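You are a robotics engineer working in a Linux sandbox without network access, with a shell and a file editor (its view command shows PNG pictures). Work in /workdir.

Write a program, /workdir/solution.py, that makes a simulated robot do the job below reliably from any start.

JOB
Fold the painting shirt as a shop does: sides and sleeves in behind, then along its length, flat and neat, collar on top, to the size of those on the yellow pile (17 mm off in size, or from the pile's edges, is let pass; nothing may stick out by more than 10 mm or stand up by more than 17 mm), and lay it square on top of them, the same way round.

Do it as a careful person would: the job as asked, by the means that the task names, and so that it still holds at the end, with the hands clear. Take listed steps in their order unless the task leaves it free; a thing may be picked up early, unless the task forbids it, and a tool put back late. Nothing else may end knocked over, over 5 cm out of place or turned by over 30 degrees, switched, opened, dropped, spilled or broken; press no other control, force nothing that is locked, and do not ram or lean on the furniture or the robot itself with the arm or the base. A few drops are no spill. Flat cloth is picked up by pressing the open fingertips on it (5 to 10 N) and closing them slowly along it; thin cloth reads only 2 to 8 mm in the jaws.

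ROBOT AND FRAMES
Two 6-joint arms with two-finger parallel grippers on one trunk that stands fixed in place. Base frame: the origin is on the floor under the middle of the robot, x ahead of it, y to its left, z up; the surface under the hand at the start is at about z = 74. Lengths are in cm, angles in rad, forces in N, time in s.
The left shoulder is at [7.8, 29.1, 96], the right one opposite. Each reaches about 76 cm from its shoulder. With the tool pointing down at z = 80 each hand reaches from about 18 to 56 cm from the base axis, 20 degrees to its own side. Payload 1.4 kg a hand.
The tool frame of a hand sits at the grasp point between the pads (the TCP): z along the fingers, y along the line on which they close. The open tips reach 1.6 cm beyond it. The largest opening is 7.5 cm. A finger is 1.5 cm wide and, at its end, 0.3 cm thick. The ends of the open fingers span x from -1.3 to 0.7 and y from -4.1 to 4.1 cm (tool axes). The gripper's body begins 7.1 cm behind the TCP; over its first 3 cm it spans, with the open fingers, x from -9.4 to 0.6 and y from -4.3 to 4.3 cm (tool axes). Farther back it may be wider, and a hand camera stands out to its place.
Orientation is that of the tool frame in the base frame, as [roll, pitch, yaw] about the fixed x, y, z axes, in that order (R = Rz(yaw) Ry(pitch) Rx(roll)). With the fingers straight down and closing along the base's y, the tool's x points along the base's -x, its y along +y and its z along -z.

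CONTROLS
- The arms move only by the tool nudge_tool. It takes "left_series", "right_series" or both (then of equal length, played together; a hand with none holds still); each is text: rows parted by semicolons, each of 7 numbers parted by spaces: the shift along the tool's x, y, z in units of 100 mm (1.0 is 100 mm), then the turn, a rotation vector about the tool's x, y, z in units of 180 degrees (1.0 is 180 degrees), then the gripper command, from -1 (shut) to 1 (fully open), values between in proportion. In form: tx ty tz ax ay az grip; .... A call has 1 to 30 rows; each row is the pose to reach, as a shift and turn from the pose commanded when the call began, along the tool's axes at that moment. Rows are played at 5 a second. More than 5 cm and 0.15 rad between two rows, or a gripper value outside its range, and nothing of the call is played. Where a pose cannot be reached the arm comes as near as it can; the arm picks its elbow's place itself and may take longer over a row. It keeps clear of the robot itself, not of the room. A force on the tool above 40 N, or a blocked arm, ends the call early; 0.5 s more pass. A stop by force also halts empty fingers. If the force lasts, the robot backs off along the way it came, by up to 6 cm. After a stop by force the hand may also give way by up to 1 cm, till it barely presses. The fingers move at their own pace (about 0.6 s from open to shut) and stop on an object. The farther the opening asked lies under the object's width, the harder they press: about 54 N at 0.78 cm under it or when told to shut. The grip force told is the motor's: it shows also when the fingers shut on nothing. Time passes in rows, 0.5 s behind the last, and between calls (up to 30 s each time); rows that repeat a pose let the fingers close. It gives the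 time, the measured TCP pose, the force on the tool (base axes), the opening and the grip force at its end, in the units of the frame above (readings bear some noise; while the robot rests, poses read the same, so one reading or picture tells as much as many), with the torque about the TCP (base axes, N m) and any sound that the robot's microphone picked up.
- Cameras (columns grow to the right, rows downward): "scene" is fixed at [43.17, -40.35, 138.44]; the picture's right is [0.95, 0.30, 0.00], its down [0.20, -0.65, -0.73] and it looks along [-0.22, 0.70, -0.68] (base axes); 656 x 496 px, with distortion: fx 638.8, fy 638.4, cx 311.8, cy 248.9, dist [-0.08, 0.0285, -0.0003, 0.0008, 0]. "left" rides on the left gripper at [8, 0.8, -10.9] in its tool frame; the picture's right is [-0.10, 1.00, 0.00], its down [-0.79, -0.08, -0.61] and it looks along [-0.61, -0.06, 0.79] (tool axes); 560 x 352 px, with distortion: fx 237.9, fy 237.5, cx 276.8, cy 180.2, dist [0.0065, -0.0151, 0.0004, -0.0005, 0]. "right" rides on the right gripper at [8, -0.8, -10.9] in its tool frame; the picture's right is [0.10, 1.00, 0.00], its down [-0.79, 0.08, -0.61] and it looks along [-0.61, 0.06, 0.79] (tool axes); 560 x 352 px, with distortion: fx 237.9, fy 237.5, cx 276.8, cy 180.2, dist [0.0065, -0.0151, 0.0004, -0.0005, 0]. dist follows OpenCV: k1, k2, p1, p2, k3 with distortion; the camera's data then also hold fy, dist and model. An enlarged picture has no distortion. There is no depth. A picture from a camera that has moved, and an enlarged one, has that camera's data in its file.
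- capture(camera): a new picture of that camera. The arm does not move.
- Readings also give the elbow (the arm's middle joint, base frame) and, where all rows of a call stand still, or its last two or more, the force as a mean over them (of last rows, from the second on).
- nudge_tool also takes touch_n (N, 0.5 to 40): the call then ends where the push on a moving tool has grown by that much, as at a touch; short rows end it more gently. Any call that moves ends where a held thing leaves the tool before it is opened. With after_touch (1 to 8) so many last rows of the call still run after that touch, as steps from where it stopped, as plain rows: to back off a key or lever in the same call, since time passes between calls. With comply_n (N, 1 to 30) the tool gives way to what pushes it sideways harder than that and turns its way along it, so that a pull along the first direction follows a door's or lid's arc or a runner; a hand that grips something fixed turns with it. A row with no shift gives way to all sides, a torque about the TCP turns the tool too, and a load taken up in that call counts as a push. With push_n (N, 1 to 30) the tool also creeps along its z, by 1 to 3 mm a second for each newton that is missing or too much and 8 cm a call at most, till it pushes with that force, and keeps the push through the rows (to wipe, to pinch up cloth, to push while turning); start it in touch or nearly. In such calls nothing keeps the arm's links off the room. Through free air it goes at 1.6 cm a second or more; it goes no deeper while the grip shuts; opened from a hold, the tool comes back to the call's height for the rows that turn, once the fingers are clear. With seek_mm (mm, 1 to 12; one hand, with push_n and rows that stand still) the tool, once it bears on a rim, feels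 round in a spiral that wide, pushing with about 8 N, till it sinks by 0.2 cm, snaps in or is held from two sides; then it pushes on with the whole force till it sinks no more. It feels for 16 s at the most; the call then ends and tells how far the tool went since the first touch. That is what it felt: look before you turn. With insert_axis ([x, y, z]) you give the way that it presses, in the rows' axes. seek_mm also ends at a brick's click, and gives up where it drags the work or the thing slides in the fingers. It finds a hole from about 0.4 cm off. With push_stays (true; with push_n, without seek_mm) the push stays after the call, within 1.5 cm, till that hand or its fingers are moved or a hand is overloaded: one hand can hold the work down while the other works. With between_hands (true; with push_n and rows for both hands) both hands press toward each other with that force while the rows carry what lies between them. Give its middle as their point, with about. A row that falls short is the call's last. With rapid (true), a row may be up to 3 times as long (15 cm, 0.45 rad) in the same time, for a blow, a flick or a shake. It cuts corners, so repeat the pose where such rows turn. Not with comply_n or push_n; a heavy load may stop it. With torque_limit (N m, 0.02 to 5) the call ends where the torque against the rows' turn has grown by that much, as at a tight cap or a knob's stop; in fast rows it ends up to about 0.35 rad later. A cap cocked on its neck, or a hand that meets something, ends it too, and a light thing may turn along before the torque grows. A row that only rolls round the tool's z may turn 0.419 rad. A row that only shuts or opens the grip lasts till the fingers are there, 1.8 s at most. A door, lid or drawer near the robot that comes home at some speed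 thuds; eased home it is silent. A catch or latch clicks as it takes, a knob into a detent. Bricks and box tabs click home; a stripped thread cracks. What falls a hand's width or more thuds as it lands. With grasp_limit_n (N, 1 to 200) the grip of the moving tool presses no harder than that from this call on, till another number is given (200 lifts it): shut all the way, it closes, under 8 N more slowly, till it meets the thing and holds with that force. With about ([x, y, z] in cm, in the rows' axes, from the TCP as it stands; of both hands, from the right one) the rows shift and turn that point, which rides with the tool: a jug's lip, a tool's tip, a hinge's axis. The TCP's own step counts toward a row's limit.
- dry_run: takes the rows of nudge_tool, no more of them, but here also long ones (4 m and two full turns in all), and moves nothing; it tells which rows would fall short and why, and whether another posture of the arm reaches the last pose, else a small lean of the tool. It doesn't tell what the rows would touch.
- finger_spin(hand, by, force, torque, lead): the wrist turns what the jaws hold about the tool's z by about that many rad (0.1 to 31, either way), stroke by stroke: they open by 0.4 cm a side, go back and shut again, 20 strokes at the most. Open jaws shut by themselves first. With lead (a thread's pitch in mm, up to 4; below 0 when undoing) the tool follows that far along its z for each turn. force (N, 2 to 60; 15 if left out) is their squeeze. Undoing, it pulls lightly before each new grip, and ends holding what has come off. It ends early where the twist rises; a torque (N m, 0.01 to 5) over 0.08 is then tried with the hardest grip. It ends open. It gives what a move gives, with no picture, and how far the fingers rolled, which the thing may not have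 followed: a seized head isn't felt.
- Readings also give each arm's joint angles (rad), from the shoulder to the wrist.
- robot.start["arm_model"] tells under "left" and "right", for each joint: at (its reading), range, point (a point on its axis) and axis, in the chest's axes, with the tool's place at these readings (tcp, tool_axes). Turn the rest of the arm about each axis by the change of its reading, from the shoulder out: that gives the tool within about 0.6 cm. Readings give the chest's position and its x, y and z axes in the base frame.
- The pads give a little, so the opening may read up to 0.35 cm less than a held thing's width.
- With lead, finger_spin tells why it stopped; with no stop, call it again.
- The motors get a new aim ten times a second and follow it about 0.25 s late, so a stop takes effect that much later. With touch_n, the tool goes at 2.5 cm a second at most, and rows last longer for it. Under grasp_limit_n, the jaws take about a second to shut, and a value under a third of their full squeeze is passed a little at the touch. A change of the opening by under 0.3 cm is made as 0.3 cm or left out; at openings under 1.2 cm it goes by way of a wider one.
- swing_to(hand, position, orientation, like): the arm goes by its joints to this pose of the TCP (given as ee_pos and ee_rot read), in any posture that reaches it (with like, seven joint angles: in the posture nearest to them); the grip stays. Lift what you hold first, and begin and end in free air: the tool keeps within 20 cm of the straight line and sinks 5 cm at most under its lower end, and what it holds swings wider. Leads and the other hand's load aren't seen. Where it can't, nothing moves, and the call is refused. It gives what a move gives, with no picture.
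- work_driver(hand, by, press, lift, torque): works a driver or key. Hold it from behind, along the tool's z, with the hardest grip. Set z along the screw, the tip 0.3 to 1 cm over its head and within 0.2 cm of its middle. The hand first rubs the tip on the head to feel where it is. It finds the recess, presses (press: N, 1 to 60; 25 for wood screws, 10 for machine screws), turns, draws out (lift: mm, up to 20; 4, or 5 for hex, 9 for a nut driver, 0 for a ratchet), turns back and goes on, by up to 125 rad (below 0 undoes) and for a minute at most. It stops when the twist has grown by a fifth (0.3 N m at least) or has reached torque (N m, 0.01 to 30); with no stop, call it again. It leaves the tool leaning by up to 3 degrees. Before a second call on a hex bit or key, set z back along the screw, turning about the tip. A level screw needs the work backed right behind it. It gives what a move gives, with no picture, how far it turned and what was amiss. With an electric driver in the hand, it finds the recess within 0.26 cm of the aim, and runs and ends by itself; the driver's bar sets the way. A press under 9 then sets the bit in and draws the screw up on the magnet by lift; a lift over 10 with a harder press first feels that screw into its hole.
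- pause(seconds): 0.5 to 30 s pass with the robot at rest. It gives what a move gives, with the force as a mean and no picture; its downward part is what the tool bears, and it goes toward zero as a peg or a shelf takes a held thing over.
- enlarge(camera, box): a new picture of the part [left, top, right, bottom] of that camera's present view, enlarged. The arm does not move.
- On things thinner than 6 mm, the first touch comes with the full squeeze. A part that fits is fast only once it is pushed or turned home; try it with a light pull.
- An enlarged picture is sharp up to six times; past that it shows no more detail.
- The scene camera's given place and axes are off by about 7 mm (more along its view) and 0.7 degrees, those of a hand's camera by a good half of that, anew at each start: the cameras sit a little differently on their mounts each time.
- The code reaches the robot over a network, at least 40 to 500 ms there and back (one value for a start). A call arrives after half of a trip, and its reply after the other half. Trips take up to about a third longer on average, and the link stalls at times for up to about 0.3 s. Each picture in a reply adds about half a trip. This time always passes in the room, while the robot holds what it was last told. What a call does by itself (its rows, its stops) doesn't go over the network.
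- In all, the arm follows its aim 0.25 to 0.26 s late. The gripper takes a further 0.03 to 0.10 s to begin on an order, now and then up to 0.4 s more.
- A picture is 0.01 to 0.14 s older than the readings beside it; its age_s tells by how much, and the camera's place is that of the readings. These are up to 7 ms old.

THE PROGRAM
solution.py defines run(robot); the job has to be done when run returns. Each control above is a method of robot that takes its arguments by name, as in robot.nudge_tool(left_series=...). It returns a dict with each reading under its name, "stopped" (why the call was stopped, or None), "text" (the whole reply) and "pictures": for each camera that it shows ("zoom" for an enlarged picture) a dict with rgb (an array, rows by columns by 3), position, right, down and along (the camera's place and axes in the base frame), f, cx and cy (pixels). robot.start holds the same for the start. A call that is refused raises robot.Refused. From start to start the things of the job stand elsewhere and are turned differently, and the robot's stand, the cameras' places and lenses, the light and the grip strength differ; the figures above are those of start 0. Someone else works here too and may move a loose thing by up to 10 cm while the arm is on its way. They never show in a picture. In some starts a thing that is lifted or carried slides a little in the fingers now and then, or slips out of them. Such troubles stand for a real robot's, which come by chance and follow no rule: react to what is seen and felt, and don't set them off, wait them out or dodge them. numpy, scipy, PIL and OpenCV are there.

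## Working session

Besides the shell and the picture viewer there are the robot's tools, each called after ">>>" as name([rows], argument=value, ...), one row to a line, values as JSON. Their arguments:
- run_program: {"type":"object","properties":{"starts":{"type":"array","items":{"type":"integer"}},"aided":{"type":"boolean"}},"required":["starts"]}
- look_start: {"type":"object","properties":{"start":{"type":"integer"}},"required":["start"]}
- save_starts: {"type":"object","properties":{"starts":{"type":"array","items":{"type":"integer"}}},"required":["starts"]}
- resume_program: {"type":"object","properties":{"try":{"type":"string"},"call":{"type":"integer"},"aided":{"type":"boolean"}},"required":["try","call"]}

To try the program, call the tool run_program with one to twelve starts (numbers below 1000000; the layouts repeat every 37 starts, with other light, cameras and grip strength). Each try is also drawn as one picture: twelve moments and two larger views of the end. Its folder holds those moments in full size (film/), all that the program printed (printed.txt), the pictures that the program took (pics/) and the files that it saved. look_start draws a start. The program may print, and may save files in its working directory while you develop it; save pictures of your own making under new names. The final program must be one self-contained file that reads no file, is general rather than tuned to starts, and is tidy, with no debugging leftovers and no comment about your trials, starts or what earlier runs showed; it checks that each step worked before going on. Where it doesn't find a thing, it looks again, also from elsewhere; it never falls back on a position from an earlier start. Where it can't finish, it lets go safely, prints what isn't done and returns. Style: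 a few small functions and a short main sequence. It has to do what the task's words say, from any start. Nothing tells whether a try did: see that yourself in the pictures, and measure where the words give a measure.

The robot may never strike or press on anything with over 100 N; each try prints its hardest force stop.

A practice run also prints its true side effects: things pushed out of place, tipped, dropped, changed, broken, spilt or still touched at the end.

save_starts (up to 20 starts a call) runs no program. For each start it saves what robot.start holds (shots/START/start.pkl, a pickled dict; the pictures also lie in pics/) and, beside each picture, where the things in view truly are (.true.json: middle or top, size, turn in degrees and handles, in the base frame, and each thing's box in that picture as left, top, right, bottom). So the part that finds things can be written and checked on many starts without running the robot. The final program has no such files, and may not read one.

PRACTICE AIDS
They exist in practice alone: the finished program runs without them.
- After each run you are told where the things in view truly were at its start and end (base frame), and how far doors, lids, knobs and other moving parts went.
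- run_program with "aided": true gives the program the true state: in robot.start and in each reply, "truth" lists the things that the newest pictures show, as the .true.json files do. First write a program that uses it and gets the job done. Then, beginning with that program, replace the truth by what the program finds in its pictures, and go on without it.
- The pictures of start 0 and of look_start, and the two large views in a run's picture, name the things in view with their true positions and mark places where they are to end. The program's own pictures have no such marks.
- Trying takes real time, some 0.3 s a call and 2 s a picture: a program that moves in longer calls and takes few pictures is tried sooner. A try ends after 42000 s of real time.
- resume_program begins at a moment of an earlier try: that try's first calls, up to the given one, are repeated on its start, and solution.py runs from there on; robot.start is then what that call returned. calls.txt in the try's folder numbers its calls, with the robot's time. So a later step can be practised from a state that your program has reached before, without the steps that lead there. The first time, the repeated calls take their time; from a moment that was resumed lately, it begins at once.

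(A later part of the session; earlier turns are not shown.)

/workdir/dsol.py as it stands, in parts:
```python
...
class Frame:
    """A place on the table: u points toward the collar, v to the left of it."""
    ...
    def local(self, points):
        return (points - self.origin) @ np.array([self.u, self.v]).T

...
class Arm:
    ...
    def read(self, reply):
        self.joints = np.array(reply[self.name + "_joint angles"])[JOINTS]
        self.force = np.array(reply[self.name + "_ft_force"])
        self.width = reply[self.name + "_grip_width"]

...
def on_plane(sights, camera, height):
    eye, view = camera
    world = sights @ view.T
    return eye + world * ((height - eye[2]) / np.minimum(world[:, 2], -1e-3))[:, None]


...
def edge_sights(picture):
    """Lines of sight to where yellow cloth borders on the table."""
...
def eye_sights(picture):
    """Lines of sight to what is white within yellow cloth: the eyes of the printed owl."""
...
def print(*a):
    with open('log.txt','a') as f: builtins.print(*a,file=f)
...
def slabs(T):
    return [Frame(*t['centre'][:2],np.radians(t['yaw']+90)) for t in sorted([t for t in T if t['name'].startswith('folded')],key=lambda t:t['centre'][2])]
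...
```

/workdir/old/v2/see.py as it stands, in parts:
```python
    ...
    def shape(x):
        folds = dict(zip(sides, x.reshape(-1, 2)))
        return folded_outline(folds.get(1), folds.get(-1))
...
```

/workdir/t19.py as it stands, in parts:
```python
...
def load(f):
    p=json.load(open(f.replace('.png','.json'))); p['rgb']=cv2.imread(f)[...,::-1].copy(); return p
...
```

View /workdir/runs/064_start1175/film.png

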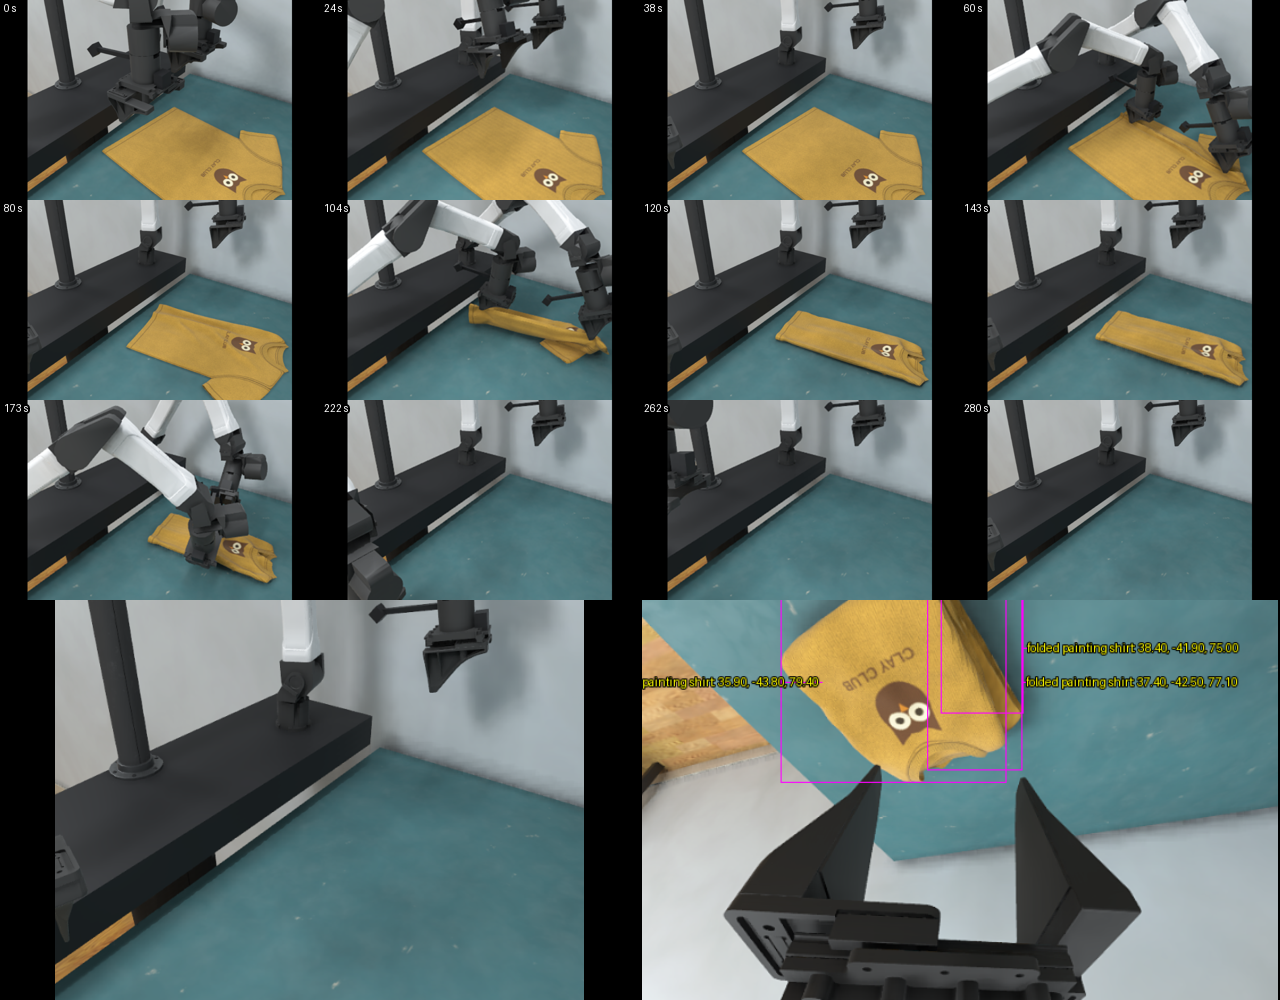

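```bash
cd /workdir && cat runs/064_start1175/printed.txt; ls runs/064_start1175 runs/064_start1175/film; cat lv2.py; tail -n 30 rg3.py rg4.py rg5.py; ls -t *.py | head -20
```

```text
The pile with the shirt on it measures 22.6 by 19.9 cm.
runs/064_start1175:
calls.txt
film
film.png
pics
printed.txt
solution.py

runs/064_start1175/film:
00_0s.png
01_24s.png
02_38s.png
03_60s.png
04_80s.png
05_104s.png
06_120s.png
07_143s.png
08_173s.png
09_222s.png
10_262s.png
11_280s.png
"lv2.py RUN: right hand's view before the release, rectified on the pile"
import sys,glob,pickle,cv2,numpy as np,re,dsol as s
from fin import rect
ims=[]
for f in sorted(glob.glob(f'/workdir/runs/{sys.argv[1]}_*/views_L.pkl')):
    d=f.rsplit('/',1)[0]; V=pickle.load(open(f,'rb')); st=pickle.load(open(d+'/state_N.pkl','rb')); F=s.Frame(*st['pile'])
    k=8; h=16; im=rect(*V[-1],F,80,k,h).copy(); cv2.putText(im,d[-4:],(2,12),0,.45,(0,0,255),1)
    cv2.rectangle(im,(int((h-1-9.45)*k),int((h-11.45)*k)),(int((h-1+9.45)*k),int((h+11.45)*k)),(0,0,255)); ims.append(im); print(d[-4:],F.local(V[-1][0][0]).round(1),V[-1][0][0][2].round(1),end='; ')
ims+=[ims[0]*0]*(-len(ims)%6)
cv2.imwrite('pics/G.png',np.vstack([np.hstack(ims[i:i+6]) for i in range(0,len(ims),6)]))
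==> rg3.py <==
import pickle,numpy as np,re,sys
np.set_printoptions(linewidth=170,suppress=True)
G=pickle.load(open('ga.pkl','rb')); D=pickle.load(open('tab.pkl','rb')); R=[]
for n,g in G.items():
    d=D[n.replace('start','')]; f=d['folds']; half=3.7 if n<'060' else float(re.findall(r"'cg': ([\d.]+)",d['var'])[0]) if n<'061' else 4.1 if n<'063' else float((re.findall(r"'HALF_GRIP': ([\d.]+)",d['var'])+[3.9])[0])
    R.append(dict(zip('ca cb ct ha hb ht top neck fold hem an af ah first'.split(),g),half=half,hemw=f[1][0]+f[-1][0],shw=f[1][1]+f[-1][1],gap=d['E'][0,1]-d['E'][1,1],gap0=d['B'][0,1]-d['B'][1,1],W=np.diff(d['b'])[0],H=d['H'],asym=(f[1]-f[-1]).mean(),tw=np.diff(f[1]-f[-1])[0],px=d['pile'][0],py=d['pile'][1],pa=np.degrees(d['pile'][2])))
def reg(y,*xs):
    X=np.array([[r[x] for x in xs]+[1] for r in R]); Y=np.array([r[y] for r in R]); m=X.mean(0); m[-1]=0; X=X-m; w=np.linalg.lstsq(X,Y,rcond=None)[0]; e=np.sqrt(((Y-X@w)**2).sum()/(len(Y)-len(w))); se=e*np.sqrt(np.diag(np.linalg.inv(X.T@X)))
    print(y,'sd %.2f -> %.2f:'%(Y.std(),e),'%.2f'%w[-1],*['%+.2f(%.2f)*(%s-%.1f)'%(a,b,c,d) for a,b,c,d in zip(w,se,xs,m)])
if __name__=='__main__':
    reg('gap','half','hemw','shw'); reg('gap','half','gap0','shw'); reg('gap0','hemw','shw'); reg('W','half','hemw','shw'); reg('H','half','hemw','shw','px')
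    reg('top','ct','first'); reg('top','ct','cb','ht','hb','first','asym','tw'); reg('top','ct','px','py','pa'); reg('fold','ct','cb','ht','hb','asym','first'); reg('fold','px','py','pa'); reg('hem','ct','cb','ht','hb','asym','first','tw')

==> rg4.py <==
from rg3 import *
import dsol as s
for n,r in zip(G,R):
    d='runs/'+n; log=open(d+'/log.txt').read()
    r['ea'],r['eb'],r['et']=map(float,re.findall(r'^pile N .* err \((.*?)\)',log,re.M)[-1].split())
    o=re.findall(r'^owl \[(.*?)\]',log,re.M); r['oa'],r['ob'],_=map(float,o[0].split()); r['la'],r['lb'],_=map(float,o[-1].split())
    cam,p=pickle.load(open(d+'/views_L.pkl','rb'))[-1]; F=s.Frame(*pickle.load(open(d+'/state_N.pkl','rb'))['pile'])
    q=F.local(s.on_plane(s.edge_sights(p),cam,77.3)); pr=q[(q[:,0]<-7)&(q[:,0]>-12)&(abs(q[:,1]+8.5)<2.5)]; pn=q[(abs(q[:,0]+11)<2.5)&(abs(q[:,1]+2)<4)]
    r['pr']=pr[:,1].min() if len(pr) else -8.8; r['pn']=np.median(pn[:,0]) if len(pn)>10 else -11
    if n[-4:] in sys.argv: print(n,{k:round(float(v),1) for k,v in r.items()})
print({k:np.std([r[k] for r in R]).round(2).item() for k in 'ea eb et oa ob pr pn'.split()})
reg('top','ct','eb','et'); reg('top','ct','pr','ob','lb'); reg('fold','eb','et'); reg('fold','pr','ob','lb'); reg('af','ea','ca','ha'); reg('af','pn','oa','ca','ha'); reg('an','ea','ca','ha'); reg('an','pn','oa','la','ca','ha')

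==> rg5.py <==
from rg3 import *
import dsol as s
data=[]
for n in G:
    st=pickle.load(open('runs/'+n+'/state_N.pkl','rb')); c,p=pickle.load(open('runs/'+n+'/views_G.pkl','rb'))[-1]
    data.append((s.Shirt(s.Frame(*st['shirt'][0]),st['shirt'][1]),c,s.edge_sights(p)[::2]))
for z in (74.7,75.5):
 for lo,bw in ((-4,12),(-1.5,12),(-4,7)):
  for sc in ((3,2,1,.5,.3,.3),(3,2,1,1,.6,.6),(3,2,1.5,1.5,1.5)):
    X=[]
    for S,c,e in data:
        neck=S.place.moved(35.1,-1); P=s.on_plane(e,c,z); q=neck.local(P); P=P[(q[:,0]>lo)&(q[:,0]<8)&(abs(q[:,1])<bw)]
        X.append(s.robust_fit([(np.arange(3),lambda x:s.outside(neck.moved(*x).local(P)+s.HALF[-1],S.outline()))],np.zeros(3),np.array([3,2,.2]),sc))
    t=np.degrees(np.array(X)[:,2]); y=np.array([r['top'] for r in R]); print(z,lo,bw,sc[-1],'r %.2f sd %.1f'%(np.corrcoef(t,y)[0,1],t.std()),np.polyfit(t,y,1).round(2))
solution.py
dsol.py
t20.py
cr.py
wb3.py
dold.py
ex.py
t19.py
rg5.py
rg3.py
mock.py
rg4.py
wr.py
wr2.py
la.py
ga.py
cor.py
lv2.py
gv.py
sn.py
```

```bash
cd /workdir && export OMP_NUM_THREADS=1; python ga.py 059 060 061 062 | tail -12; python rg3.py; python rg4.py; cat > tr.py <<'E'
"tr.py: lines 'start midx midy neckx necky hem1x hem1y hem2x hem2y pilex piley yaw'"
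import sys,numpy as np
R=[]
for l in sys.stdin:
    n,*v=map(float,l.split()); a=np.radians(v[-1]+90); M=np.array([[np.cos(a),-np.sin(a)],[np.sin(a),np.cos(a)]]); p=(np.reshape(v[:8],(4,2))-v[8:10])@M
    R.append(np.r_[p[0],p[1],p[2:].mean(0),p[2,1]-p[3,1]]); print('%d mid %5.1f %4.1f neck %4.1f %4.1f hem %4.1f %4.1f gap %.1f'%(n,*R[-1]))
print(np.mean(R,0).round(2),np.std(R,0).round(2))
E
python tr.py <<'E'
1170 30.1 -32.5 41.2 -32.6 39.8 -29.7 39.7 -35.2 31.0 -32.5 -90
1171 29.6 -38.8 40.3 -37.7 39.2 -35.7 38.9 -40.5 30.1 -37.6 -84
1172 34.8 -41.5 45.0 -39.5 44.0 -36.5 45.0 -42.4 35.3 -41.2 -80
1173 31.6 -41.0 43.6 -39.2 39.8 -38.0 40.1 -42.3 31.9 -41.3 -78
1174 38.8 -41.1 50.0 -41.7 48.8 -38.1 48.6 -44.1 39.6 -40.9 -97
1175 35.9 -43.8 46.7 -42.4 45.5 -39.1 45.5 -43.3 37.4 -42.5 -72
1176 32.2 -34.5 42.9 -38.0 41.6 -36.5 40.2 -41.1 32.8 -34.8 -107
1177 33.2 -39.0 45.2 -38.2 42.1 -36.4 41.1 -40.1 33.6 -38.5 -87
1178 36.1 -33.0 47.3 -32.1 46.5 -29.5 46.4 -36.0 37.5 -32.8 -84
1179 33.8 -45.5 44.6 -50.7 43.1 -46.3 40.5 -51.0 34.3 -45.9 -118
1180 34.0 -43.1 44.3 -43.8 44.2 -41.4 43.1 -46.3 34.5 -42.9 -95
1181 34.7 -36.6 45.6 -40.2 44.3 -33.8 42.3 -39.8 35.3 -36.9 -106
E
```

```text
5063 collar  -8.8 -1.5   6 hem  8.2 -0.8  -3 | b top  1.4 neck  1.9 fold -0.6 hem  0.4 | a 10.1 -11.1  8.0 f1
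5073 collar  -8.6 -0.6  -1 hem  7.5 -0.7  -2 | b top -1.1 neck -1.3 fold -0.2 hem -0.2 | a 10.0 -10.0  9.9 f-1
5093 collar  -8.8 -0.8   3 hem  7.4 -0.7  -0 | b top  0.1 neck -0.4 fold -1.6 hem -0.8 | a 10.3 -10.7  9.0 f1
[ -8.5   -1.08   0.62   7.64  -0.34  -1.57   0.16  -0.22  -0.53   0.33  10.43 -10.27   8.73   0.79]
[0.6  0.5  3.29 0.64 0.48 4.57 0.88 1.04 0.54 0.83 0.61 0.5  1.06 0.61]
[[ 0.22 -0.01  0.63  0.16 -0.11 -0.06  1.    0.91  0.12  0.3   0.11 -0.04 -0.02  0.46]
 [ 0.22 -0.02  0.68  0.14 -0.02  0.07  0.91  1.    0.16  0.29  0.18 -0.02 -0.03  0.32]
 [ 0.08 -0.12  0.01 -0.    0.03  0.08  0.12  0.16  1.   -0.08  0.21  0.06  0.06 -0.07]
 [ 0.51  0.25  0.38 -0.06  0.2   0.03  0.3   0.29 -0.08  1.    0.06  0.13  0.14  0.17]
 [ 0.26 -0.07  0.22  0.32 -0.17 -0.07  0.11  0.18  0.21  0.06  1.    0.54 -0.02  0.05]
 [ 0.09  0.   -0.02  0.06 -0.01 -0.17 -0.04 -0.02  0.06  0.13  0.54  1.    0.4  -0.05]
 [-0.2   0.28 -0.06 -0.29  0.04  0.03 -0.02 -0.03  0.06  0.14 -0.02  0.4   1.   -0.19]]
gap sd 2.50 -> 1.56: 6.25 +2.78(0.37)*(half-4.3) +0.83(0.30)*(hemw-16.9) -0.24(0.37)*(shw-16.7)
gap sd 2.50 -> 1.43: 6.25 +2.55(0.35)*(half-4.3) +0.57(0.14)*(gap0-3.7) -0.08(0.35)*(shw-16.7)
gap0 sd 1.60 -> 0.85: 3.67 +1.74(0.16)*(hemw-16.9) -0.08(0.19)*(shw-16.7)
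W sd 0.84 -> 0.53: 18.92 +0.64(0.13)*(half-4.3) +0.34(0.10)*(hemw-16.9) +0.49(0.13)*(shw-16.7)
H sd 0.30 -> 0.24: 3.01 -0.21(0.06)*(half-4.3) +0.18(0.05)*(hemw-16.9) +0.06(0.06)*(shw-16.7) -0.02(0.01)*(px-37.1)
top sd 0.88 -> 0.68: 0.16 +0.14(0.03)*(ct-0.6) +0.34(0.18)*(first-0.8)
top sd 0.88 -> 0.64: 0.16 +0.20(0.04)*(ct-0.6) +0.06(0.21)*(cb--1.1) -0.06(0.03)*(ht--1.6) +0.25(0.26)*(hb--0.3) +0.21(0.20)*(first-0.8) +0.12(0.15)*(asym-0.3) -0.08(0.07)*(tw--0.3)
top sd 0.88 -> 0.68: 0.16 +0.17(0.03)*(ct-0.6) -0.03(0.02)*(px-37.1) +0.06(0.03)*(py--30.7) +0.01(0.01)*(pa-9.6)
fold sd 0.54 -> 0.57: -0.53 -0.00(0.03)*(ct-0.6) -0.14(0.17)*(cb--1.1) +0.01(0.02)*(ht--1.6) -0.02(0.20)*(hb--0.3) -0.09(0.12)*(asym-0.3) -0.03(0.18)*(first-0.8)
fold sd 0.54 -> 0.54: -0.53 -0.01(0.02)*(px-37.1) +0.04(0.02)*(py--30.7) -0.01(0.01)*(pa-9.6)
hem sd 0.83 -> 0.75: 0.33 +0.12(0.04)*(ct-0.6) +0.44(0.25)*(cb--1.1) -0.05(0.03)*(ht--1.6) +0.56(0.30)*(hb--0.3) +0.04(0.17)*(asym-0.3) +0.11(0.23)*(first-0.8) -0.04(0.08)*(tw--0.3)
{'ea': 0.52, 'eb': 0.29, 'et': 0.77, 'oa': 0.35, 'ob': 0.29, 'pr': 0.32, 'pn': 0.24}
top sd 0.88 -> 0.71: 0.16 +0.17(0.03)*(ct-0.6) -0.06(0.36)*(eb--0.1) +0.10(0.14)*(et-0.8)
top sd 0.88 -> 0.66: 0.16 +0.15(0.03)*(ct-0.6) -0.65(0.31)*(pr--8.9) -0.29(0.35)*(ob--0.3) +0.16(0.18)*(lb--0.2)
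fold sd 0.54 -> 0.50: -0.53 +0.52(0.26)*(eb--0.1) -0.30(0.10)*(et-0.8)
fold sd 0.54 -> 0.42: -0.53 -0.99(0.19)*(pr--8.9) +0.72(0.22)*(ob--0.3) +0.26(0.11)*(lb--0.2)
af sd 0.50 -> 0.52: -10.27 +0.02(0.16)*(ea--0.6) +0.07(0.13)*(ca--8.5) +0.04(0.12)*(ha-7.6)
af sd 0.50 -> 0.51: -10.27 +0.40(0.41)*(pn--10.9) -0.49(0.28)*(oa-0.1) +0.02(0.13)*(ca--8.5) +0.06(0.12)*(ha-7.6)
an sd 0.61 -> 0.59: 10.43 +0.12(0.17)*(ea--0.6) +0.21(0.15)*(ca--8.5) +0.28(0.13)*(ha-7.6)
an sd 0.61 -> 0.52: 10.43 -0.01(0.43)*(pn--10.9) -0.17(0.29)*(oa-0.1) +0.42(0.12)*(la-0.3) +0.05(0.14)*(ca--8.5) +0.15(0.12)*(ha-7.6)
1170 mid  -0.9  0.0 neck 10.2 -0.1 hem  8.8  0.0 gap 5.5
1171 mid  -0.6 -1.1 neck 10.1 -1.2 hem  8.8 -1.4 gap 4.7
1172 mid  -0.5 -0.2 neck  9.8 -0.0 hem  9.4  0.1 gap 6.0
1173 mid  -0.2  0.4 neck 11.9 -0.4 hem  8.1 -0.5 gap 4.3
1174 mid  -0.8 -0.3 neck 10.4  0.5 hem  9.1  0.9 gap 6.0
1175 mid  -1.8 -0.8 neck  8.9 -2.8 hem  8.1 -1.3 gap 4.0
1176 mid  -0.7  0.1 neck 10.6 -0.1 hem  8.9 -1.5 gap 4.8
1177 mid  -0.4 -0.5 neck 11.6 -0.3 hem  8.0 -0.2 gap 3.6
1178 mid  -1.4 -0.1 neck  9.8 -0.3 hem  8.9 -0.9 gap 6.5
1179 mid  -0.6  0.1 neck 11.3  0.6 hem  7.9  1.1 gap 5.4
1180 mid  -0.5 -0.2 neck  9.8 -0.0 hem  9.2 -0.1 gap 5.0
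1181 mid  -0.7  0.1 neck 10.8 -0.3 hem  7.7  2.3 gap 6.3
[-0.76 -0.21 10.45 -0.37  8.57 -0.12  5.17] [0.42 0.41 0.82 0.84 0.55 1.08 0.88]
```

```bash
cd /workdir && export OMP_NUM_THREADS=1; for d in runs/059_* runs/062_*; do echo -n "${d##*start} "; grep -h -E "^owl" $d/log.txt | tail -1 | tr '\n' ' '; grep -h -E "^[CE] corners" $d/log.txt | sed 's/corners.*, \[/[/' | tr '\n' ' '; echo; done; ls runs/064_start1175/pics/*.png | tail -22 | tr '\n' ' '; python - <<'E'
import cv2,glob,numpy as np
F=sorted(glob.glob('runs/064_start1175/pics/*_right.png'))[-12:]
print([f[-13:] for f in F]); I=[cv2.imread(f) for f in F]
for i,f in zip(I,F): cv2.putText(i,f[-13:-10],(2,14),0,.5,(0,0,255))
cv2.imwrite('pics/T.png',np.vstack([np.hstack(I[i:i+3]) for i in range(3,12,3)]))
E
```

```text
1134 owl [1.9 0.2 1.6] C [9.9, -0.4]] top 83.8 E [10.6, -0.2]] top 82.6 
1145 owl [ 2.  -0.1  1.5] C [11.5, -0.5]] top 82.0 E [12.0, -0.5]] top 81.4 
1146 owl [-1.  -0.1  1.6] C [9.4, -1.9]] top 81.9 E [10.5, -2.0]] top 81.3 
1149 owl [0.6 0.6 1.6] C [10.5, 0.6]] top 81.9 E [11.7, 0.4]] top 81.2 
1151 owl [1.3 0.3 1.6] C [10.4, 0.0]] top 82.4 E [12.3, -0.9]] top 81.4 
1156 owl [ 1.2 -0.9  1.4] C [9.9, -1.4]] top 82.5 E [10.9, -0.8]] top 81.3 
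1158 owl [1.4 0.6 1.7] C [9.0, 0.8]] top 82.1 E [10.0, 1.1]] top 81.2 
1161 owl [ 0.6 -0.5  1.4] C [10.6, -0.6]] top 82.0 E [11.9, -1.0]] top 81.1 
1162 owl [ 0.3 -0.9  1.7] C [9.9, -0.5]] top 81.8 E [11.1, 0.4]] top 81.2 
1163 owl [0.5 0.3 1.6] C [11.2, 1.4]] top 82.1 E [12.1, 1.6]] top 81.1 
1165 owl [ 0.8 -0.1  1.5] C [9.7, -1.1]] top 82.3 E [11.3, -0.8]] top 81.4 
1169 owl [-0.  -2.   1.6] C [9.2, -3.0]] top 82.0 E [10.7, -3.1]] top 81.1 
5044 owl [ 1.4 -0.7  1.5] C [10.2, -1.4]] top 82.0 E [11.5, -1.2]] top 81.2 
5048 owl [ 0.2 -0.6  1.5] C [10.7, -0.2]] top 82.0 E [12.2, -0.1]] top 81.2 
5052 owl [-1.6 -0.5  1.5] C [9.1, -1.5]] top 81.8 E [10.2, -2.1]] top 81.0 
5053 owl [-0.   0.   1.5] C [9.8, 0.3]] top 81.7 E [10.5, 0.2]] top 81.0 
5055 owl [ 1.1 -0.1  1.8] C [7.7, -1.7]] top 82.6 E [9.8, -1.8]] top 81.6 
5057 owl [-0.  -0.9  1.6] C [8.8, -2.1]] top 82.2 E [10.7, -2.8]] top 81.3 
5058 owl [ 1.3 -0.7  1.5] C [10.4, -1.5]] top 82.7 E [11.9, -2.0]] top 81.7 
5060 owl [ 0.2 -0.1  1.4] C [9.0, -1.4]] top 82.4 E [11.3, -1.8]] top 81.8 
5061 owl [-0.  -0.4  1.7] C [8.5, -1.6]] top 82.2 E [9.4, -1.3]] top 81.4 
5063 owl [-0.5  0.5  1.4] C [8.7, 1.5]] top 82.8 E [10.1, 1.1]] top 80.9 
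5073 owl [0.3 0.3 1.7] C [10.6, -0.3]] top 81.7 E [11.3, -0.8]] top 81.1 
5093 owl [-0.3 -0.4  1.5] C [9.8, -0.6]] top 82.1 E [11.0, -0.7]] top 81.4 
runs/064_start1175/pics/078_scene.png runs/064_start1175/pics/085_scene.png runs/064_start1175/pics/098_left.png runs/064_start1175/pics/102_right.png runs/064_start1175/pics/104_scene.png runs/064_start1175/pics/106_right.png runs/064_start1175/pics/108_right.png runs/064_start1175/pics/110_scene.png runs/064_start1175/pics/114_scene.png runs/064_start1175/pics/123_right.png runs/064_start1175/pics/125_right.png runs/064_start1175/pics/127_scene.png runs/064_start1175/pics/134_scene.png runs/064_start1175/pics/144_right.png runs/064_start1175/pics/148_right.png runs/064_start1175/pics/173_right.png runs/064_start1175/pics/175_right.png runs/064_start1175/pics/177_scene.png runs/064_start1175/pics/180_scene.png runs/064_start1175/pics/188_right.png runs/064_start1175/pics/190_right.png runs/064_start1175/pics/192_scene.png ['076_right.png', '102_right.png', '106_right.png', '108_right.png', '123_right.png', '125_right.png', '144_right.png', '148_right.png', '173_right.png', '175_right.png', '188_right.png', '190_right.png']
```

View /workdir/pics/T.png

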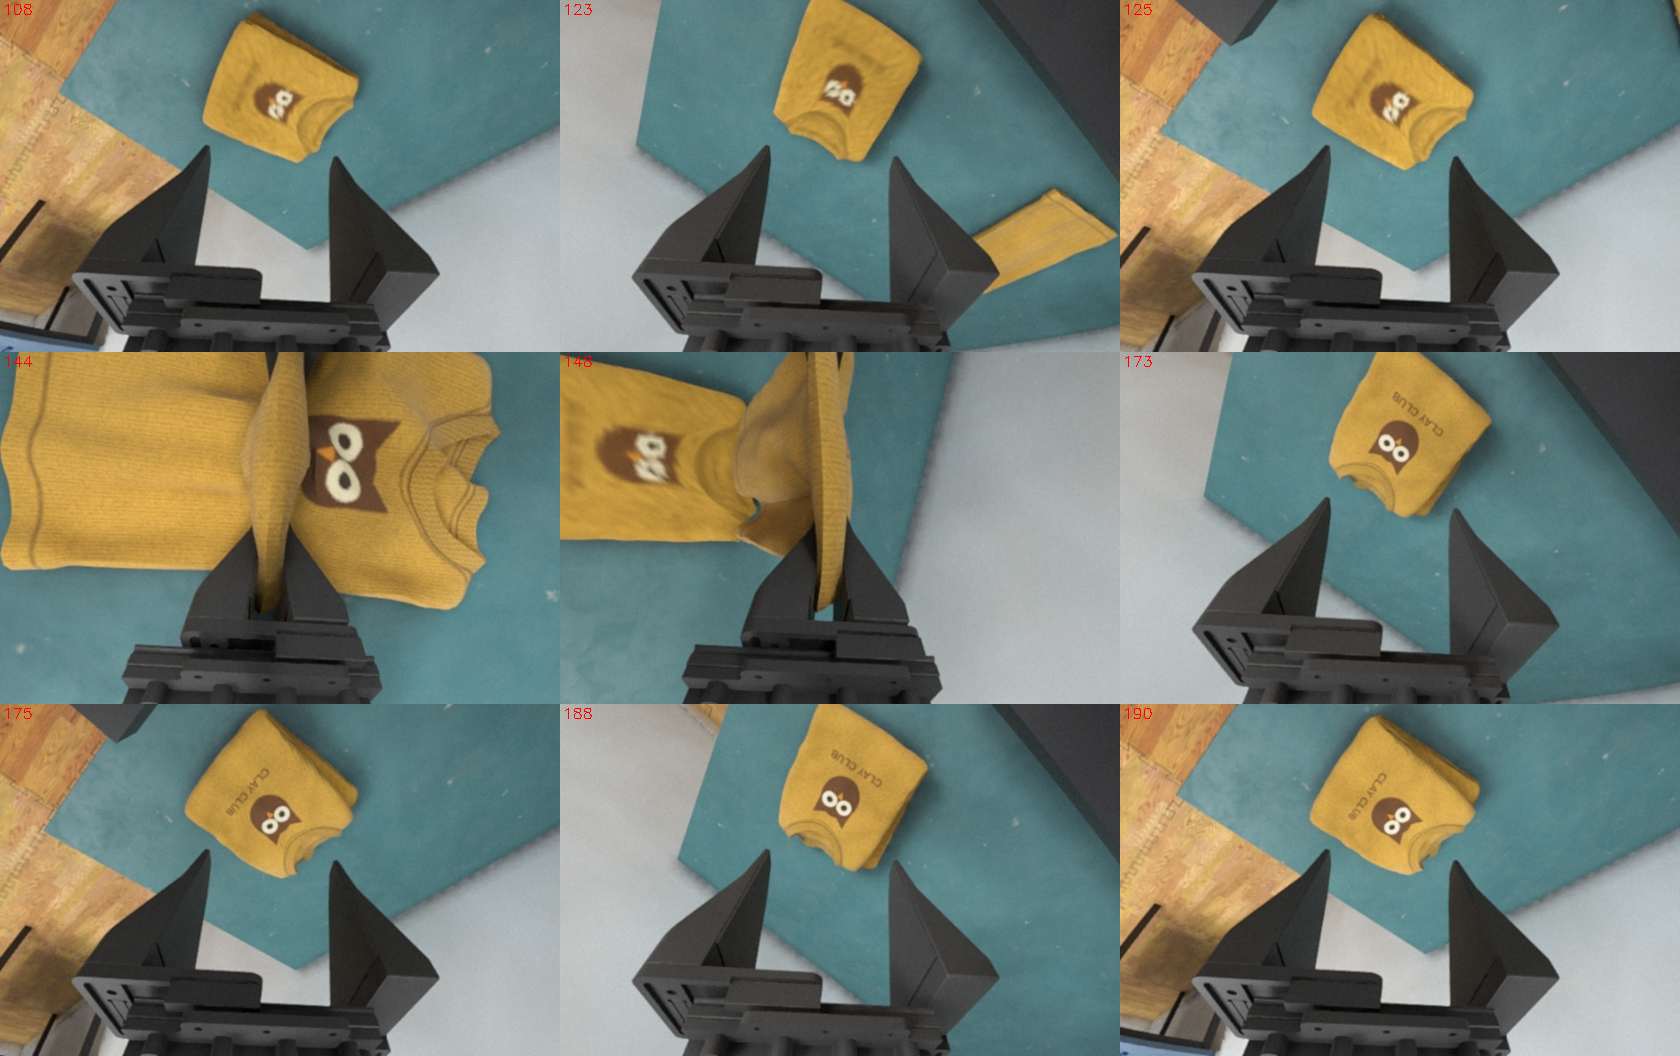

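```bash
cd /workdir && export OMP_NUM_THREADS=1; python lv2.py 062; cp pics/G.png pics/G1.png; python fin.py 062 E 6 8; python - <<'E'
import cv2,numpy as np
I=[cv2.imread('pics/G1.png'),cv2.imread('pics/C.png')]; w=max(i.shape[1] for i in I)
cv2.imwrite('pics/T.png',np.vstack([np.pad(i,((0,0),(0,w-i.shape[1]),(0,0))) for i in I]))
E
```

```text
5044 [-13.5  -4.6] 93.0; 5048 [-8.4 -4.6] 95.3; 5052 [-13.1  -5.2] 93.7; 5053 [-12.6  -4.8] 93.6; 5055 [-10.5  -6.5] 94.4; 5057 [-12.9  -4.9] 92.9; 5058 [-8.7 -4.6] 95.6; 5060 [-12.6  -5.5] 92.8; 5061 [-12.8  -5. ] 92.8; 5063 [-13.   -4.6] 93.7; 5073 [-12.6  -4.2] 92.8; 5093 [-10.1  -5.8] 94.7; 
```

View /workdir/pics/T.png

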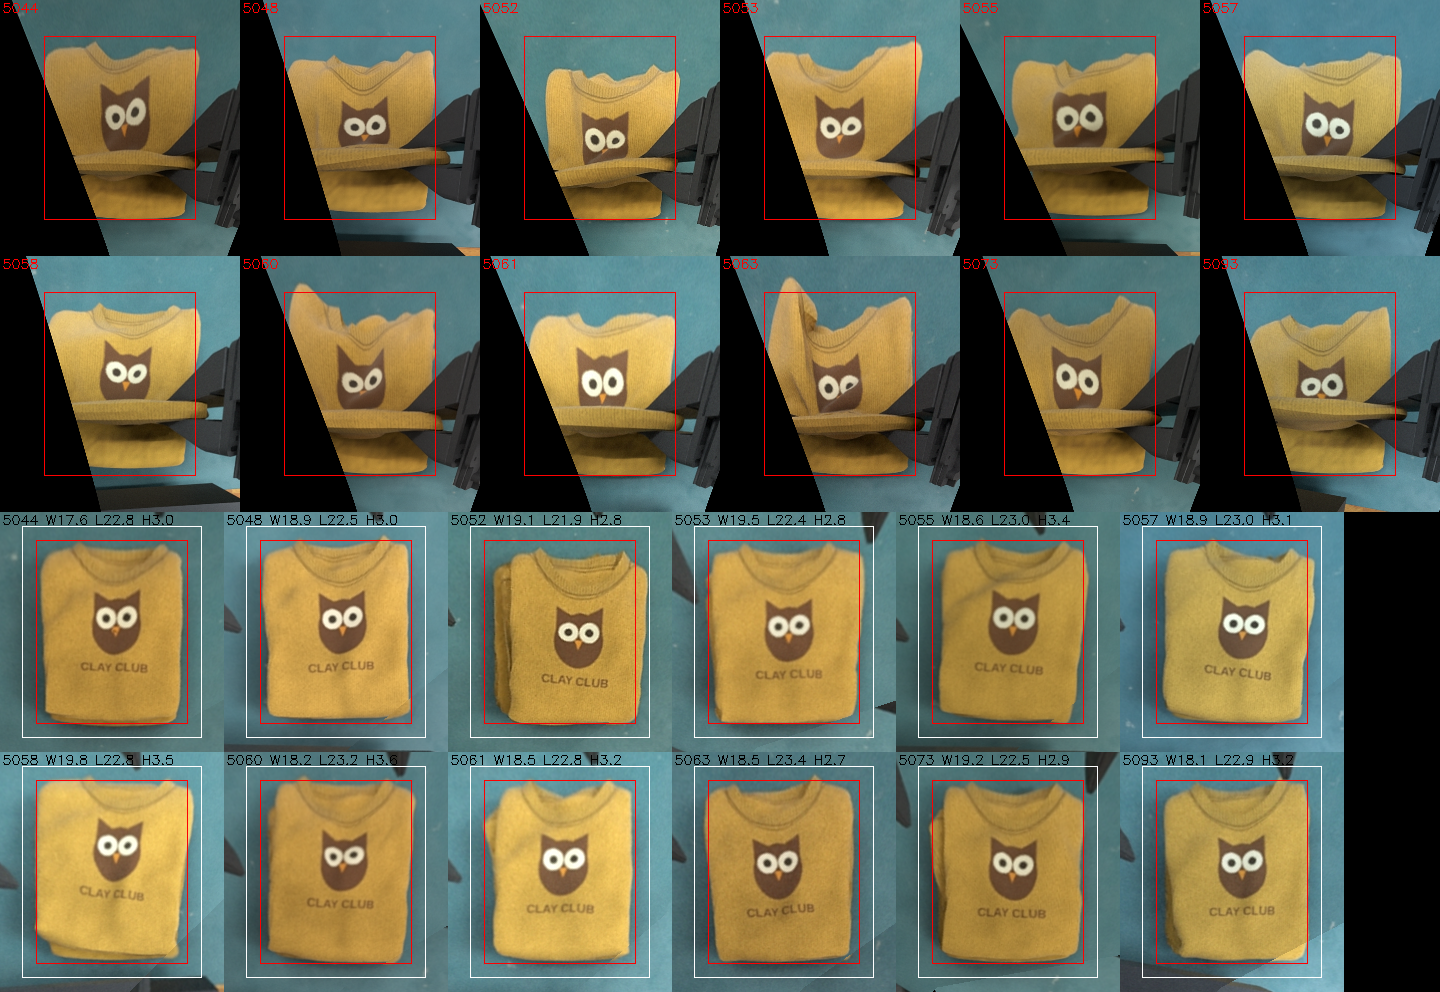

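```bash
cd /workdir && export OMP_NUM_THREADS=1; cat > rg6.py <<'E'
import sys,glob,pickle,re,numpy as np,dsol as s
R=[]
for run in sys.argv[1:]:
  for d in sorted(glob.glob(f'/workdir/runs/{run}_*')):
    try: cam,p=pickle.load(open(d+'/views_L.pkl','rb'))[-1]; T=pickle.load(open(d+'/views_E.pkl','rb'))[0][1]['truth']
    except Exception: continue
    st=pickle.load(open(d+'/state_N.pkl','rb')); P=s.Frame(*st['pile'])
    t=[t for t in T if t['name']=='painting shirt'][0]; F=s.slabs(T)[-1]
    c=F.local(np.array(t['corners'])); c=c[np.argsort(np.arctan2(c[:,1],c[:,0]))][[3,0,2,1]]; o=F.local(np.array(t['own_corners']+[t['neck']]))
    tl=[t for t in p['truth'] if t['name']=='painting shirt'][0]; ol=F.local(np.array(tl['own_corners']+[tl['neck']]))
    e=s.edge_sights(p); q=P.local(s.on_plane(e,cam,80)); q=q[(q[:,0]>4)&(q[:,0]<16)&(abs(q[:,1])<14)]
    ey=P.local(s.on_plane(s.eye_sights(p),cam,80)); ey=ey[np.linalg.norm(ey,axis=1)<6]
    w,v=np.linalg.eigh(np.cov(ey.T)); ang=np.degrees(np.arctan(-v[0,1]/v[1,1]))
    z=P.local(s.on_plane(e,cam,77.3)); pr=z[(z[:,0]<-7)&(z[:,0]>-12)&(abs(z[:,1]+8.5)<2.5)]; pn=z[(abs(z[:,0]+11)<2.5)&(abs(z[:,1]+2)<4)]
    r=dict(top=c[2:,1].mean(),neck=o[4,1],fold=c[:2,1].mean(),an=o[4,0],af=c[:2,0].mean(),hem=o[:2,1].mean(),neckL=ol[4,1],anL=ol[4,0],hemL=ol[:2,1].mean(),r=q[:,1].min(),l=q[:,1].max(),far=np.median(q[abs(q[:,1])<4,0]),ea=ey[:,0].mean(),eb=ey[:,1].mean(),ang=ang,pr=pr[:,1].min() if len(pr) else -8.8,pn=np.median(pn[:,0]) if len(pn)>10 else -11,cam=P.local(cam[0])[0],mid=F.local(np.array(t['centre']))[1])
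    r['c']=(r['r']+r['l'])/2; R.append(r)
    if abs(r['top'])>1.15: print(d[-13:],' '.join('%s %.1f'%x for x in r.items()))
def reg(y,*xs):
    X=np.array([[r[x] for x in xs]+[1] for r in R]); Y=np.array([r[y] for r in R]); m=X.mean(0); m[-1]=0; X=X-m; w=np.linalg.lstsq(X,Y,rcond=None)[0]; e=np.sqrt(((Y-X@w)**2).sum()/(len(Y)-len(w))); se=e*np.sqrt(np.diag(np.linalg.inv(X.T@X)))
    print(y,'sd %.2f -> %.2f:'%(Y.std(),e),'%.2f'%w[-1],*['%+.2f(%.2f)*(%s-%.1f)'%(a,b,c,d) for a,b,c,d in zip(w,se,xs,m)])
print(len(R)); reg('top','neckL'); reg('neck','neckL'); reg('top','c'); reg('top','r','l'); reg('top','r','l','pr'); reg('top','r','l','eb','ang','pr'); reg('top','c','ang'); reg('top','c','ang','pr');reg('fold','pr','eb','c','ang'); reg('an','ea','far','pn'); reg('af','ea','far','pn','cam'); reg('hem','hemL'); reg('hem','top')
E
python rg6.py 059 060 061 062 063
```

```text
059_start1169 top -1.5 neck -3.0 fold 0.2 an 10.0 af -10.4 hem -1.4 neckL -2.9 anL 8.5 hemL -1.4 r -10.9 l 8.0 far 8.4 ea 0.1 eb -2.0 ang -5.7 pr -8.7 pn -10.9 cam -11.4 mid -0.6 c -1.4
060_start1146 top 1.2 neck 0.4 fold -1.1 an 10.0 af -10.4 hem 1.0 neckL 0.4 anL 9.2 hemL 0.9 r -8.6 l 8.4 far 7.0 ea -1.4 eb 0.2 ang 8.3 pr -8.1 pn -11.6 cam -12.7 mid 0.0 c -0.1
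060_start1158 top 1.2 neck 1.3 fold 0.5 an 10.4 af -10.7 hem 1.5 neckL 1.1 anL 8.8 hemL 1.5 r -9.4 l 9.4 far 10.6 ea 1.5 eb 0.4 ang 24.9 pr -9.4 pn -10.2 cam -12.6 mid 0.7 c 0.0
060_start1169 top 1.5 neck 0.4 fold 0.6 an 10.1 af -10.1 hem 1.4 neckL 0.2 anL 9.6 hemL 1.1 r -10.3 l 7.9 far 9.1 ea -0.6 eb -0.1 ang 0.3 pr -9.0 pn -10.9 cam -13.3 mid 0.9 c -1.2
061_start5035 top 1.4 neck 1.5 fold -1.0 an 10.7 af -9.9 hem -0.0 neckL 1.8 anL 9.8 hemL 0.1 r -9.0 l 9.3 far 8.3 ea 0.9 eb -0.1 ang 31.7 pr -9.4 pn -10.9 cam -12.5 mid 0.0 c 0.2
061_start5039 top -1.2 neck -0.4 fold -0.1 an 10.4 af -10.2 hem 0.6 neckL -0.4 anL 10.0 hemL 0.6 r -9.7 l 8.8 far 10.0 ea 0.1 eb -0.2 ang -4.4 pr -8.8 pn -11.1 cam -13.3 mid -0.1 c -0.4
061_start5056 top 1.3 neck 1.9 fold 0.1 an 10.9 af -9.8 hem -1.0 neckL 0.8 anL 9.2 hemL -1.2 r -8.5 l 8.5 far 8.0 ea 0.7 eb 0.6 ang 14.3 pr -9.1 pn -11.0 cam -10.4 mid 0.7 c 0.0
062_start5052 top -2.4 neck -2.5 fold -1.6 an 9.0 af -11.5 hem -1.1 neckL -1.8 anL 7.8 hemL -0.9 r -9.9 l 6.9 far 6.5 ea -1.4 eb -0.4 ang 1.1 pr -8.2 pn -11.1 cam -13.1 mid -1.5 c -1.5
062_start5058 top -1.2 neck -2.3 fold -0.0 an 12.0 af -9.2 hem -0.0 neckL -1.7 anL 10.4 hemL 0.3 r -10.0 l 8.8 far 9.1 ea 1.4 eb -0.7 ang -4.7 pr -8.8 pn -10.7 cam -8.7 mid -0.1 c -0.6
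063_start5113 top -1.4 neck -0.1 fold 0.9 an 10.7 af -9.8 hem -0.5 neckL -0.7 anL 9.3 hemL -0.6 r -10.5 l 9.6 far 9.0 ea 0.0 eb 0.3 ang -10.8 pr -8.6 pn -11.2 cam -12.9 mid -0.0 c -0.5
063_start5121 top -1.3 neck -1.0 fold -0.2 an 10.2 af -10.4 hem -1.5 neckL -1.6 anL 8.6 hemL -1.3 r -10.9 l 7.8 far 11.4 ea 1.1 eb -0.2 ang -9.8 pr -8.9 pn -10.7 cam -13.6 mid -0.6 c -1.6
063_start5124 top -1.3 neck -0.8 fold 0.5 an 9.8 af -11.0 hem 0.0 neckL -0.4 anL 8.5 hemL 0.2 r -10.0 l 8.8 far 6.0 ea -0.6 eb -0.1 ang 11.0 pr -8.3 pn -11.1 cam -13.4 mid -0.3 c -0.6
59
top sd 0.84 -> 0.68: 0.01 +0.53(0.09)*(neckL--0.5)
neck sd 1.03 -> 0.42: -0.49 +0.98(0.06)*(neckL--0.5)
top sd 0.84 -> 0.76: 0.01 +0.73(0.19)*(c--0.3)
top sd 0.84 -> 0.77: 0.01 +0.42(0.14)*(r--9.6) +0.32(0.13)*(l-8.9)
top sd 0.84 -> 0.72: 0.01 +0.46(0.13)*(r--9.6) +0.23(0.12)*(l-8.9) -0.93(0.31)*(pr--8.8)
top sd 0.84 -> 0.69: 0.01 +0.28(0.17)*(r--9.6) +0.20(0.12)*(l-8.9) +0.02(0.17)*(eb--0.2) +0.02(0.01)*(ang-4.2) -0.96(0.30)*(pr--8.8)
top sd 0.84 -> 0.73: 0.01 +0.56(0.19)*(c--0.3) +0.02(0.01)*(ang-4.2)
top sd 0.84 -> 0.67: 0.01 +0.48(0.18)*(c--0.3) +0.03(0.01)*(ang-4.2) -0.93(0.28)*(pr--8.8)
fold sd 0.56 -> 0.53: -0.16 -0.56(0.22)*(pr--8.8) +0.17(0.12)*(eb--0.2) +0.01(0.15)*(c--0.3) -0.01(0.01)*(ang-4.2)
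an sd 0.63 -> 0.52: 10.47 +0.51(0.10)*(ea-0.5) -0.02(0.09)*(far-8.4) -0.33(0.34)*(pn--10.9)
af sd 0.52 -> 0.47: -10.23 +0.25(0.10)*(ea-0.5) +0.12(0.08)*(far-8.4) -0.82(0.31)*(pn--10.9) +0.04(0.05)*(cam--11.9)
hem sd 1.09 -> 0.19: 0.36 +0.97(0.02)*(hemL-0.4)
hem sd 1.09 -> 1.07: 0.36 +0.30(0.17)*(top-0.0)
```

```bash
cd /workdir && export OMP_NUM_THREADS=1; python - <<'E'
t=open('rg6.py').read()
t=t.replace("R.append(r)","r['as']=r['c']-r['pr']-8.5; r['tn']=(r['top']+r['neck']+.5)/2; r['np']=len(pr); R.append(r)").replace("if abs(r['top'])>1.15: print(d[-13:],' '.join('%s %.1f'%x for x in r.items()))","if abs(r['as'])>.7 or abs(r['tn'])>1.3: print(d[-13:],' '.join('%s %.1f'%(k,r[k]) for k in 'as tn top neck fold mid hem c pr np ang'.split()))")
t=t[:t.index('print(len(R))')]+"reg('tn','as'); reg('tn','as','ang'); reg('mid','as'); reg('fold','as'); reg('hem','as'); reg('tn','c','pr','eb','ang'); reg('as'); print(sorted(r['np'] for r in R))\n"
open('rg7.py','w').write(t)
E
python rg7.py 059 060 061 062 063
```

```text
059_start1163 as 0.4 tn 1.4 top 1.1 neck 1.1 fold 0.5 mid 0.5 hem -0.1 c -0.2 pr -9.1 np 57.0 ang 7.0
059_start1169 as -1.3 tn -2.0 top -1.5 neck -3.0 fold 0.2 mid -0.6 hem -1.4 c -1.4 pr -8.7 np 79.0 ang -5.7
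060_start1145 as -0.8 tn 0.2 top 0.0 neck -0.0 fold -0.4 mid -0.2 hem 0.1 c -1.2 pr -8.9 np 92.0 ang -7.2
060_start1156 as 0.9 tn 0.8 top 1.0 neck 0.2 fold 0.5 mid 0.5 hem 0.2 c 0.7 pr -8.7 np 76.0 ang 6.1
060_start1158 as 0.9 tn 1.5 top 1.2 neck 1.3 fold 0.5 mid 0.7 hem 1.5 c 0.0 pr -9.4 np 73.0 ang 24.9
060_start1161 as -1.0 tn 0.6 top 0.6 neck 0.2 fold -0.6 mid 0.2 hem 1.4 c -1.0 pr -8.6 np 80.0 ang 14.9
060_start1165 as -1.6 tn -1.4 top -1.1 neck -2.2 fold 0.3 mid -0.7 hem 2.3 c -1.5 pr -8.4 np 74.0 ang -2.8
060_start1169 as -0.7 tn 1.2 top 1.5 neck 0.4 fold 0.6 mid 0.9 hem 1.4 c -1.2 pr -9.0 np 86.0 ang 0.3
061_start5035 as 1.0 tn 1.7 top 1.4 neck 1.5 fold -1.0 mid 0.0 hem -0.0 c 0.2 pr -9.4 np 100.0 ang 31.7
061_start5042 as 0.8 tn 0.6 top 0.8 neck -0.1 fold -0.1 mid 0.4 hem 1.1 c 0.1 pr -9.1 np 70.0 ang -4.3
061_start5045 as 0.9 tn 1.0 top 0.8 neck 0.7 fold -0.6 mid 0.3 hem 1.4 c 0.4 pr -9.0 np 92.0 ang -1.1
061_start5051 as 1.1 tn 0.7 top 0.2 neck 0.7 fold -0.0 mid -0.2 hem 0.5 c 0.5 pr -9.1 np 93.0 ang 7.1
061_start5056 as 0.6 tn 1.8 top 1.3 neck 1.9 fold 0.1 mid 0.7 hem -1.0 c 0.0 pr -9.1 np 104.0 ang 14.3
062_start5052 as -1.8 tn -2.2 top -2.4 neck -2.5 fold -1.6 mid -1.5 hem -1.1 c -1.5 pr -8.2 np 73.0 ang 1.1
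062_start5057 as 0.3 tn -1.4 top -0.9 neck -2.4 fold 0.1 mid -0.1 hem -0.4 c -0.2 pr -8.9 np 72.0 ang -11.0
062_start5058 as -0.3 tn -1.5 top -1.2 neck -2.3 fold -0.0 mid -0.1 hem -0.0 c -0.6 pr -8.8 np 73.0 ang -4.7
062_start5063 as 0.7 tn 1.5 top 1.1 neck 1.4 fold 0.1 mid 0.4 hem 0.1 c -0.0 pr -9.2 np 67.0 ang 14.7
063_start5121 as -1.2 tn -0.9 top -1.3 neck -1.0 fold -0.2 mid -0.6 hem -1.5 c -1.6 pr -8.9 np 57.0 ang -9.8
063_start5124 as -0.7 tn -0.8 top -1.3 neck -0.8 fold 0.5 mid -0.3 hem 0.0 c -0.6 pr -8.3 np 61.0 ang 11.0
063_start5126 as 1.0 tn 0.7 top 0.4 neck 0.6 fold 0.8 mid 0.7 hem 0.8 c 0.8 pr -8.7 np 73.0 ang 6.2
tn sd 0.87 -> 0.71: 0.01 +0.81(0.14)*(as-0.0)
tn sd 0.87 -> 0.66: 0.01 +0.69(0.14)*(as-0.0) +0.03(0.01)*(ang-4.2)
mid sd 0.40 -> 0.32: -0.01 +0.39(0.06)*(as-0.0)
fold sd 0.56 -> 0.55: -0.16 +0.18(0.11)*(as-0.0)
hem sd 1.09 -> 1.10: 0.36 +0.01(0.22)*(as-0.0)
tn sd 0.87 -> 0.61: 0.01 +0.33(0.17)*(c--0.3) -1.00(0.26)*(pr--8.8) +0.44(0.13)*(eb--0.2) +0.03(0.01)*(ang-4.2)
as sd 0.65 -> 0.65: 0.00
[50, 57, 57, 57, 58, 58, 59, 61, 63, 63, 64, 65, 67, 68, 69, 70, 70, 71, 71, 72, 72, 72, 73, 73, 73, 73, 73, 73, 74, 74, 75, 76, 77, 78, 78, 78, 79, 79, 80, 80, 82, 82, 82, 83, 85, 86, 86, 87, 91, 91, 92, 92, 92, 92, 93, 97, 97, 100, 104]
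```

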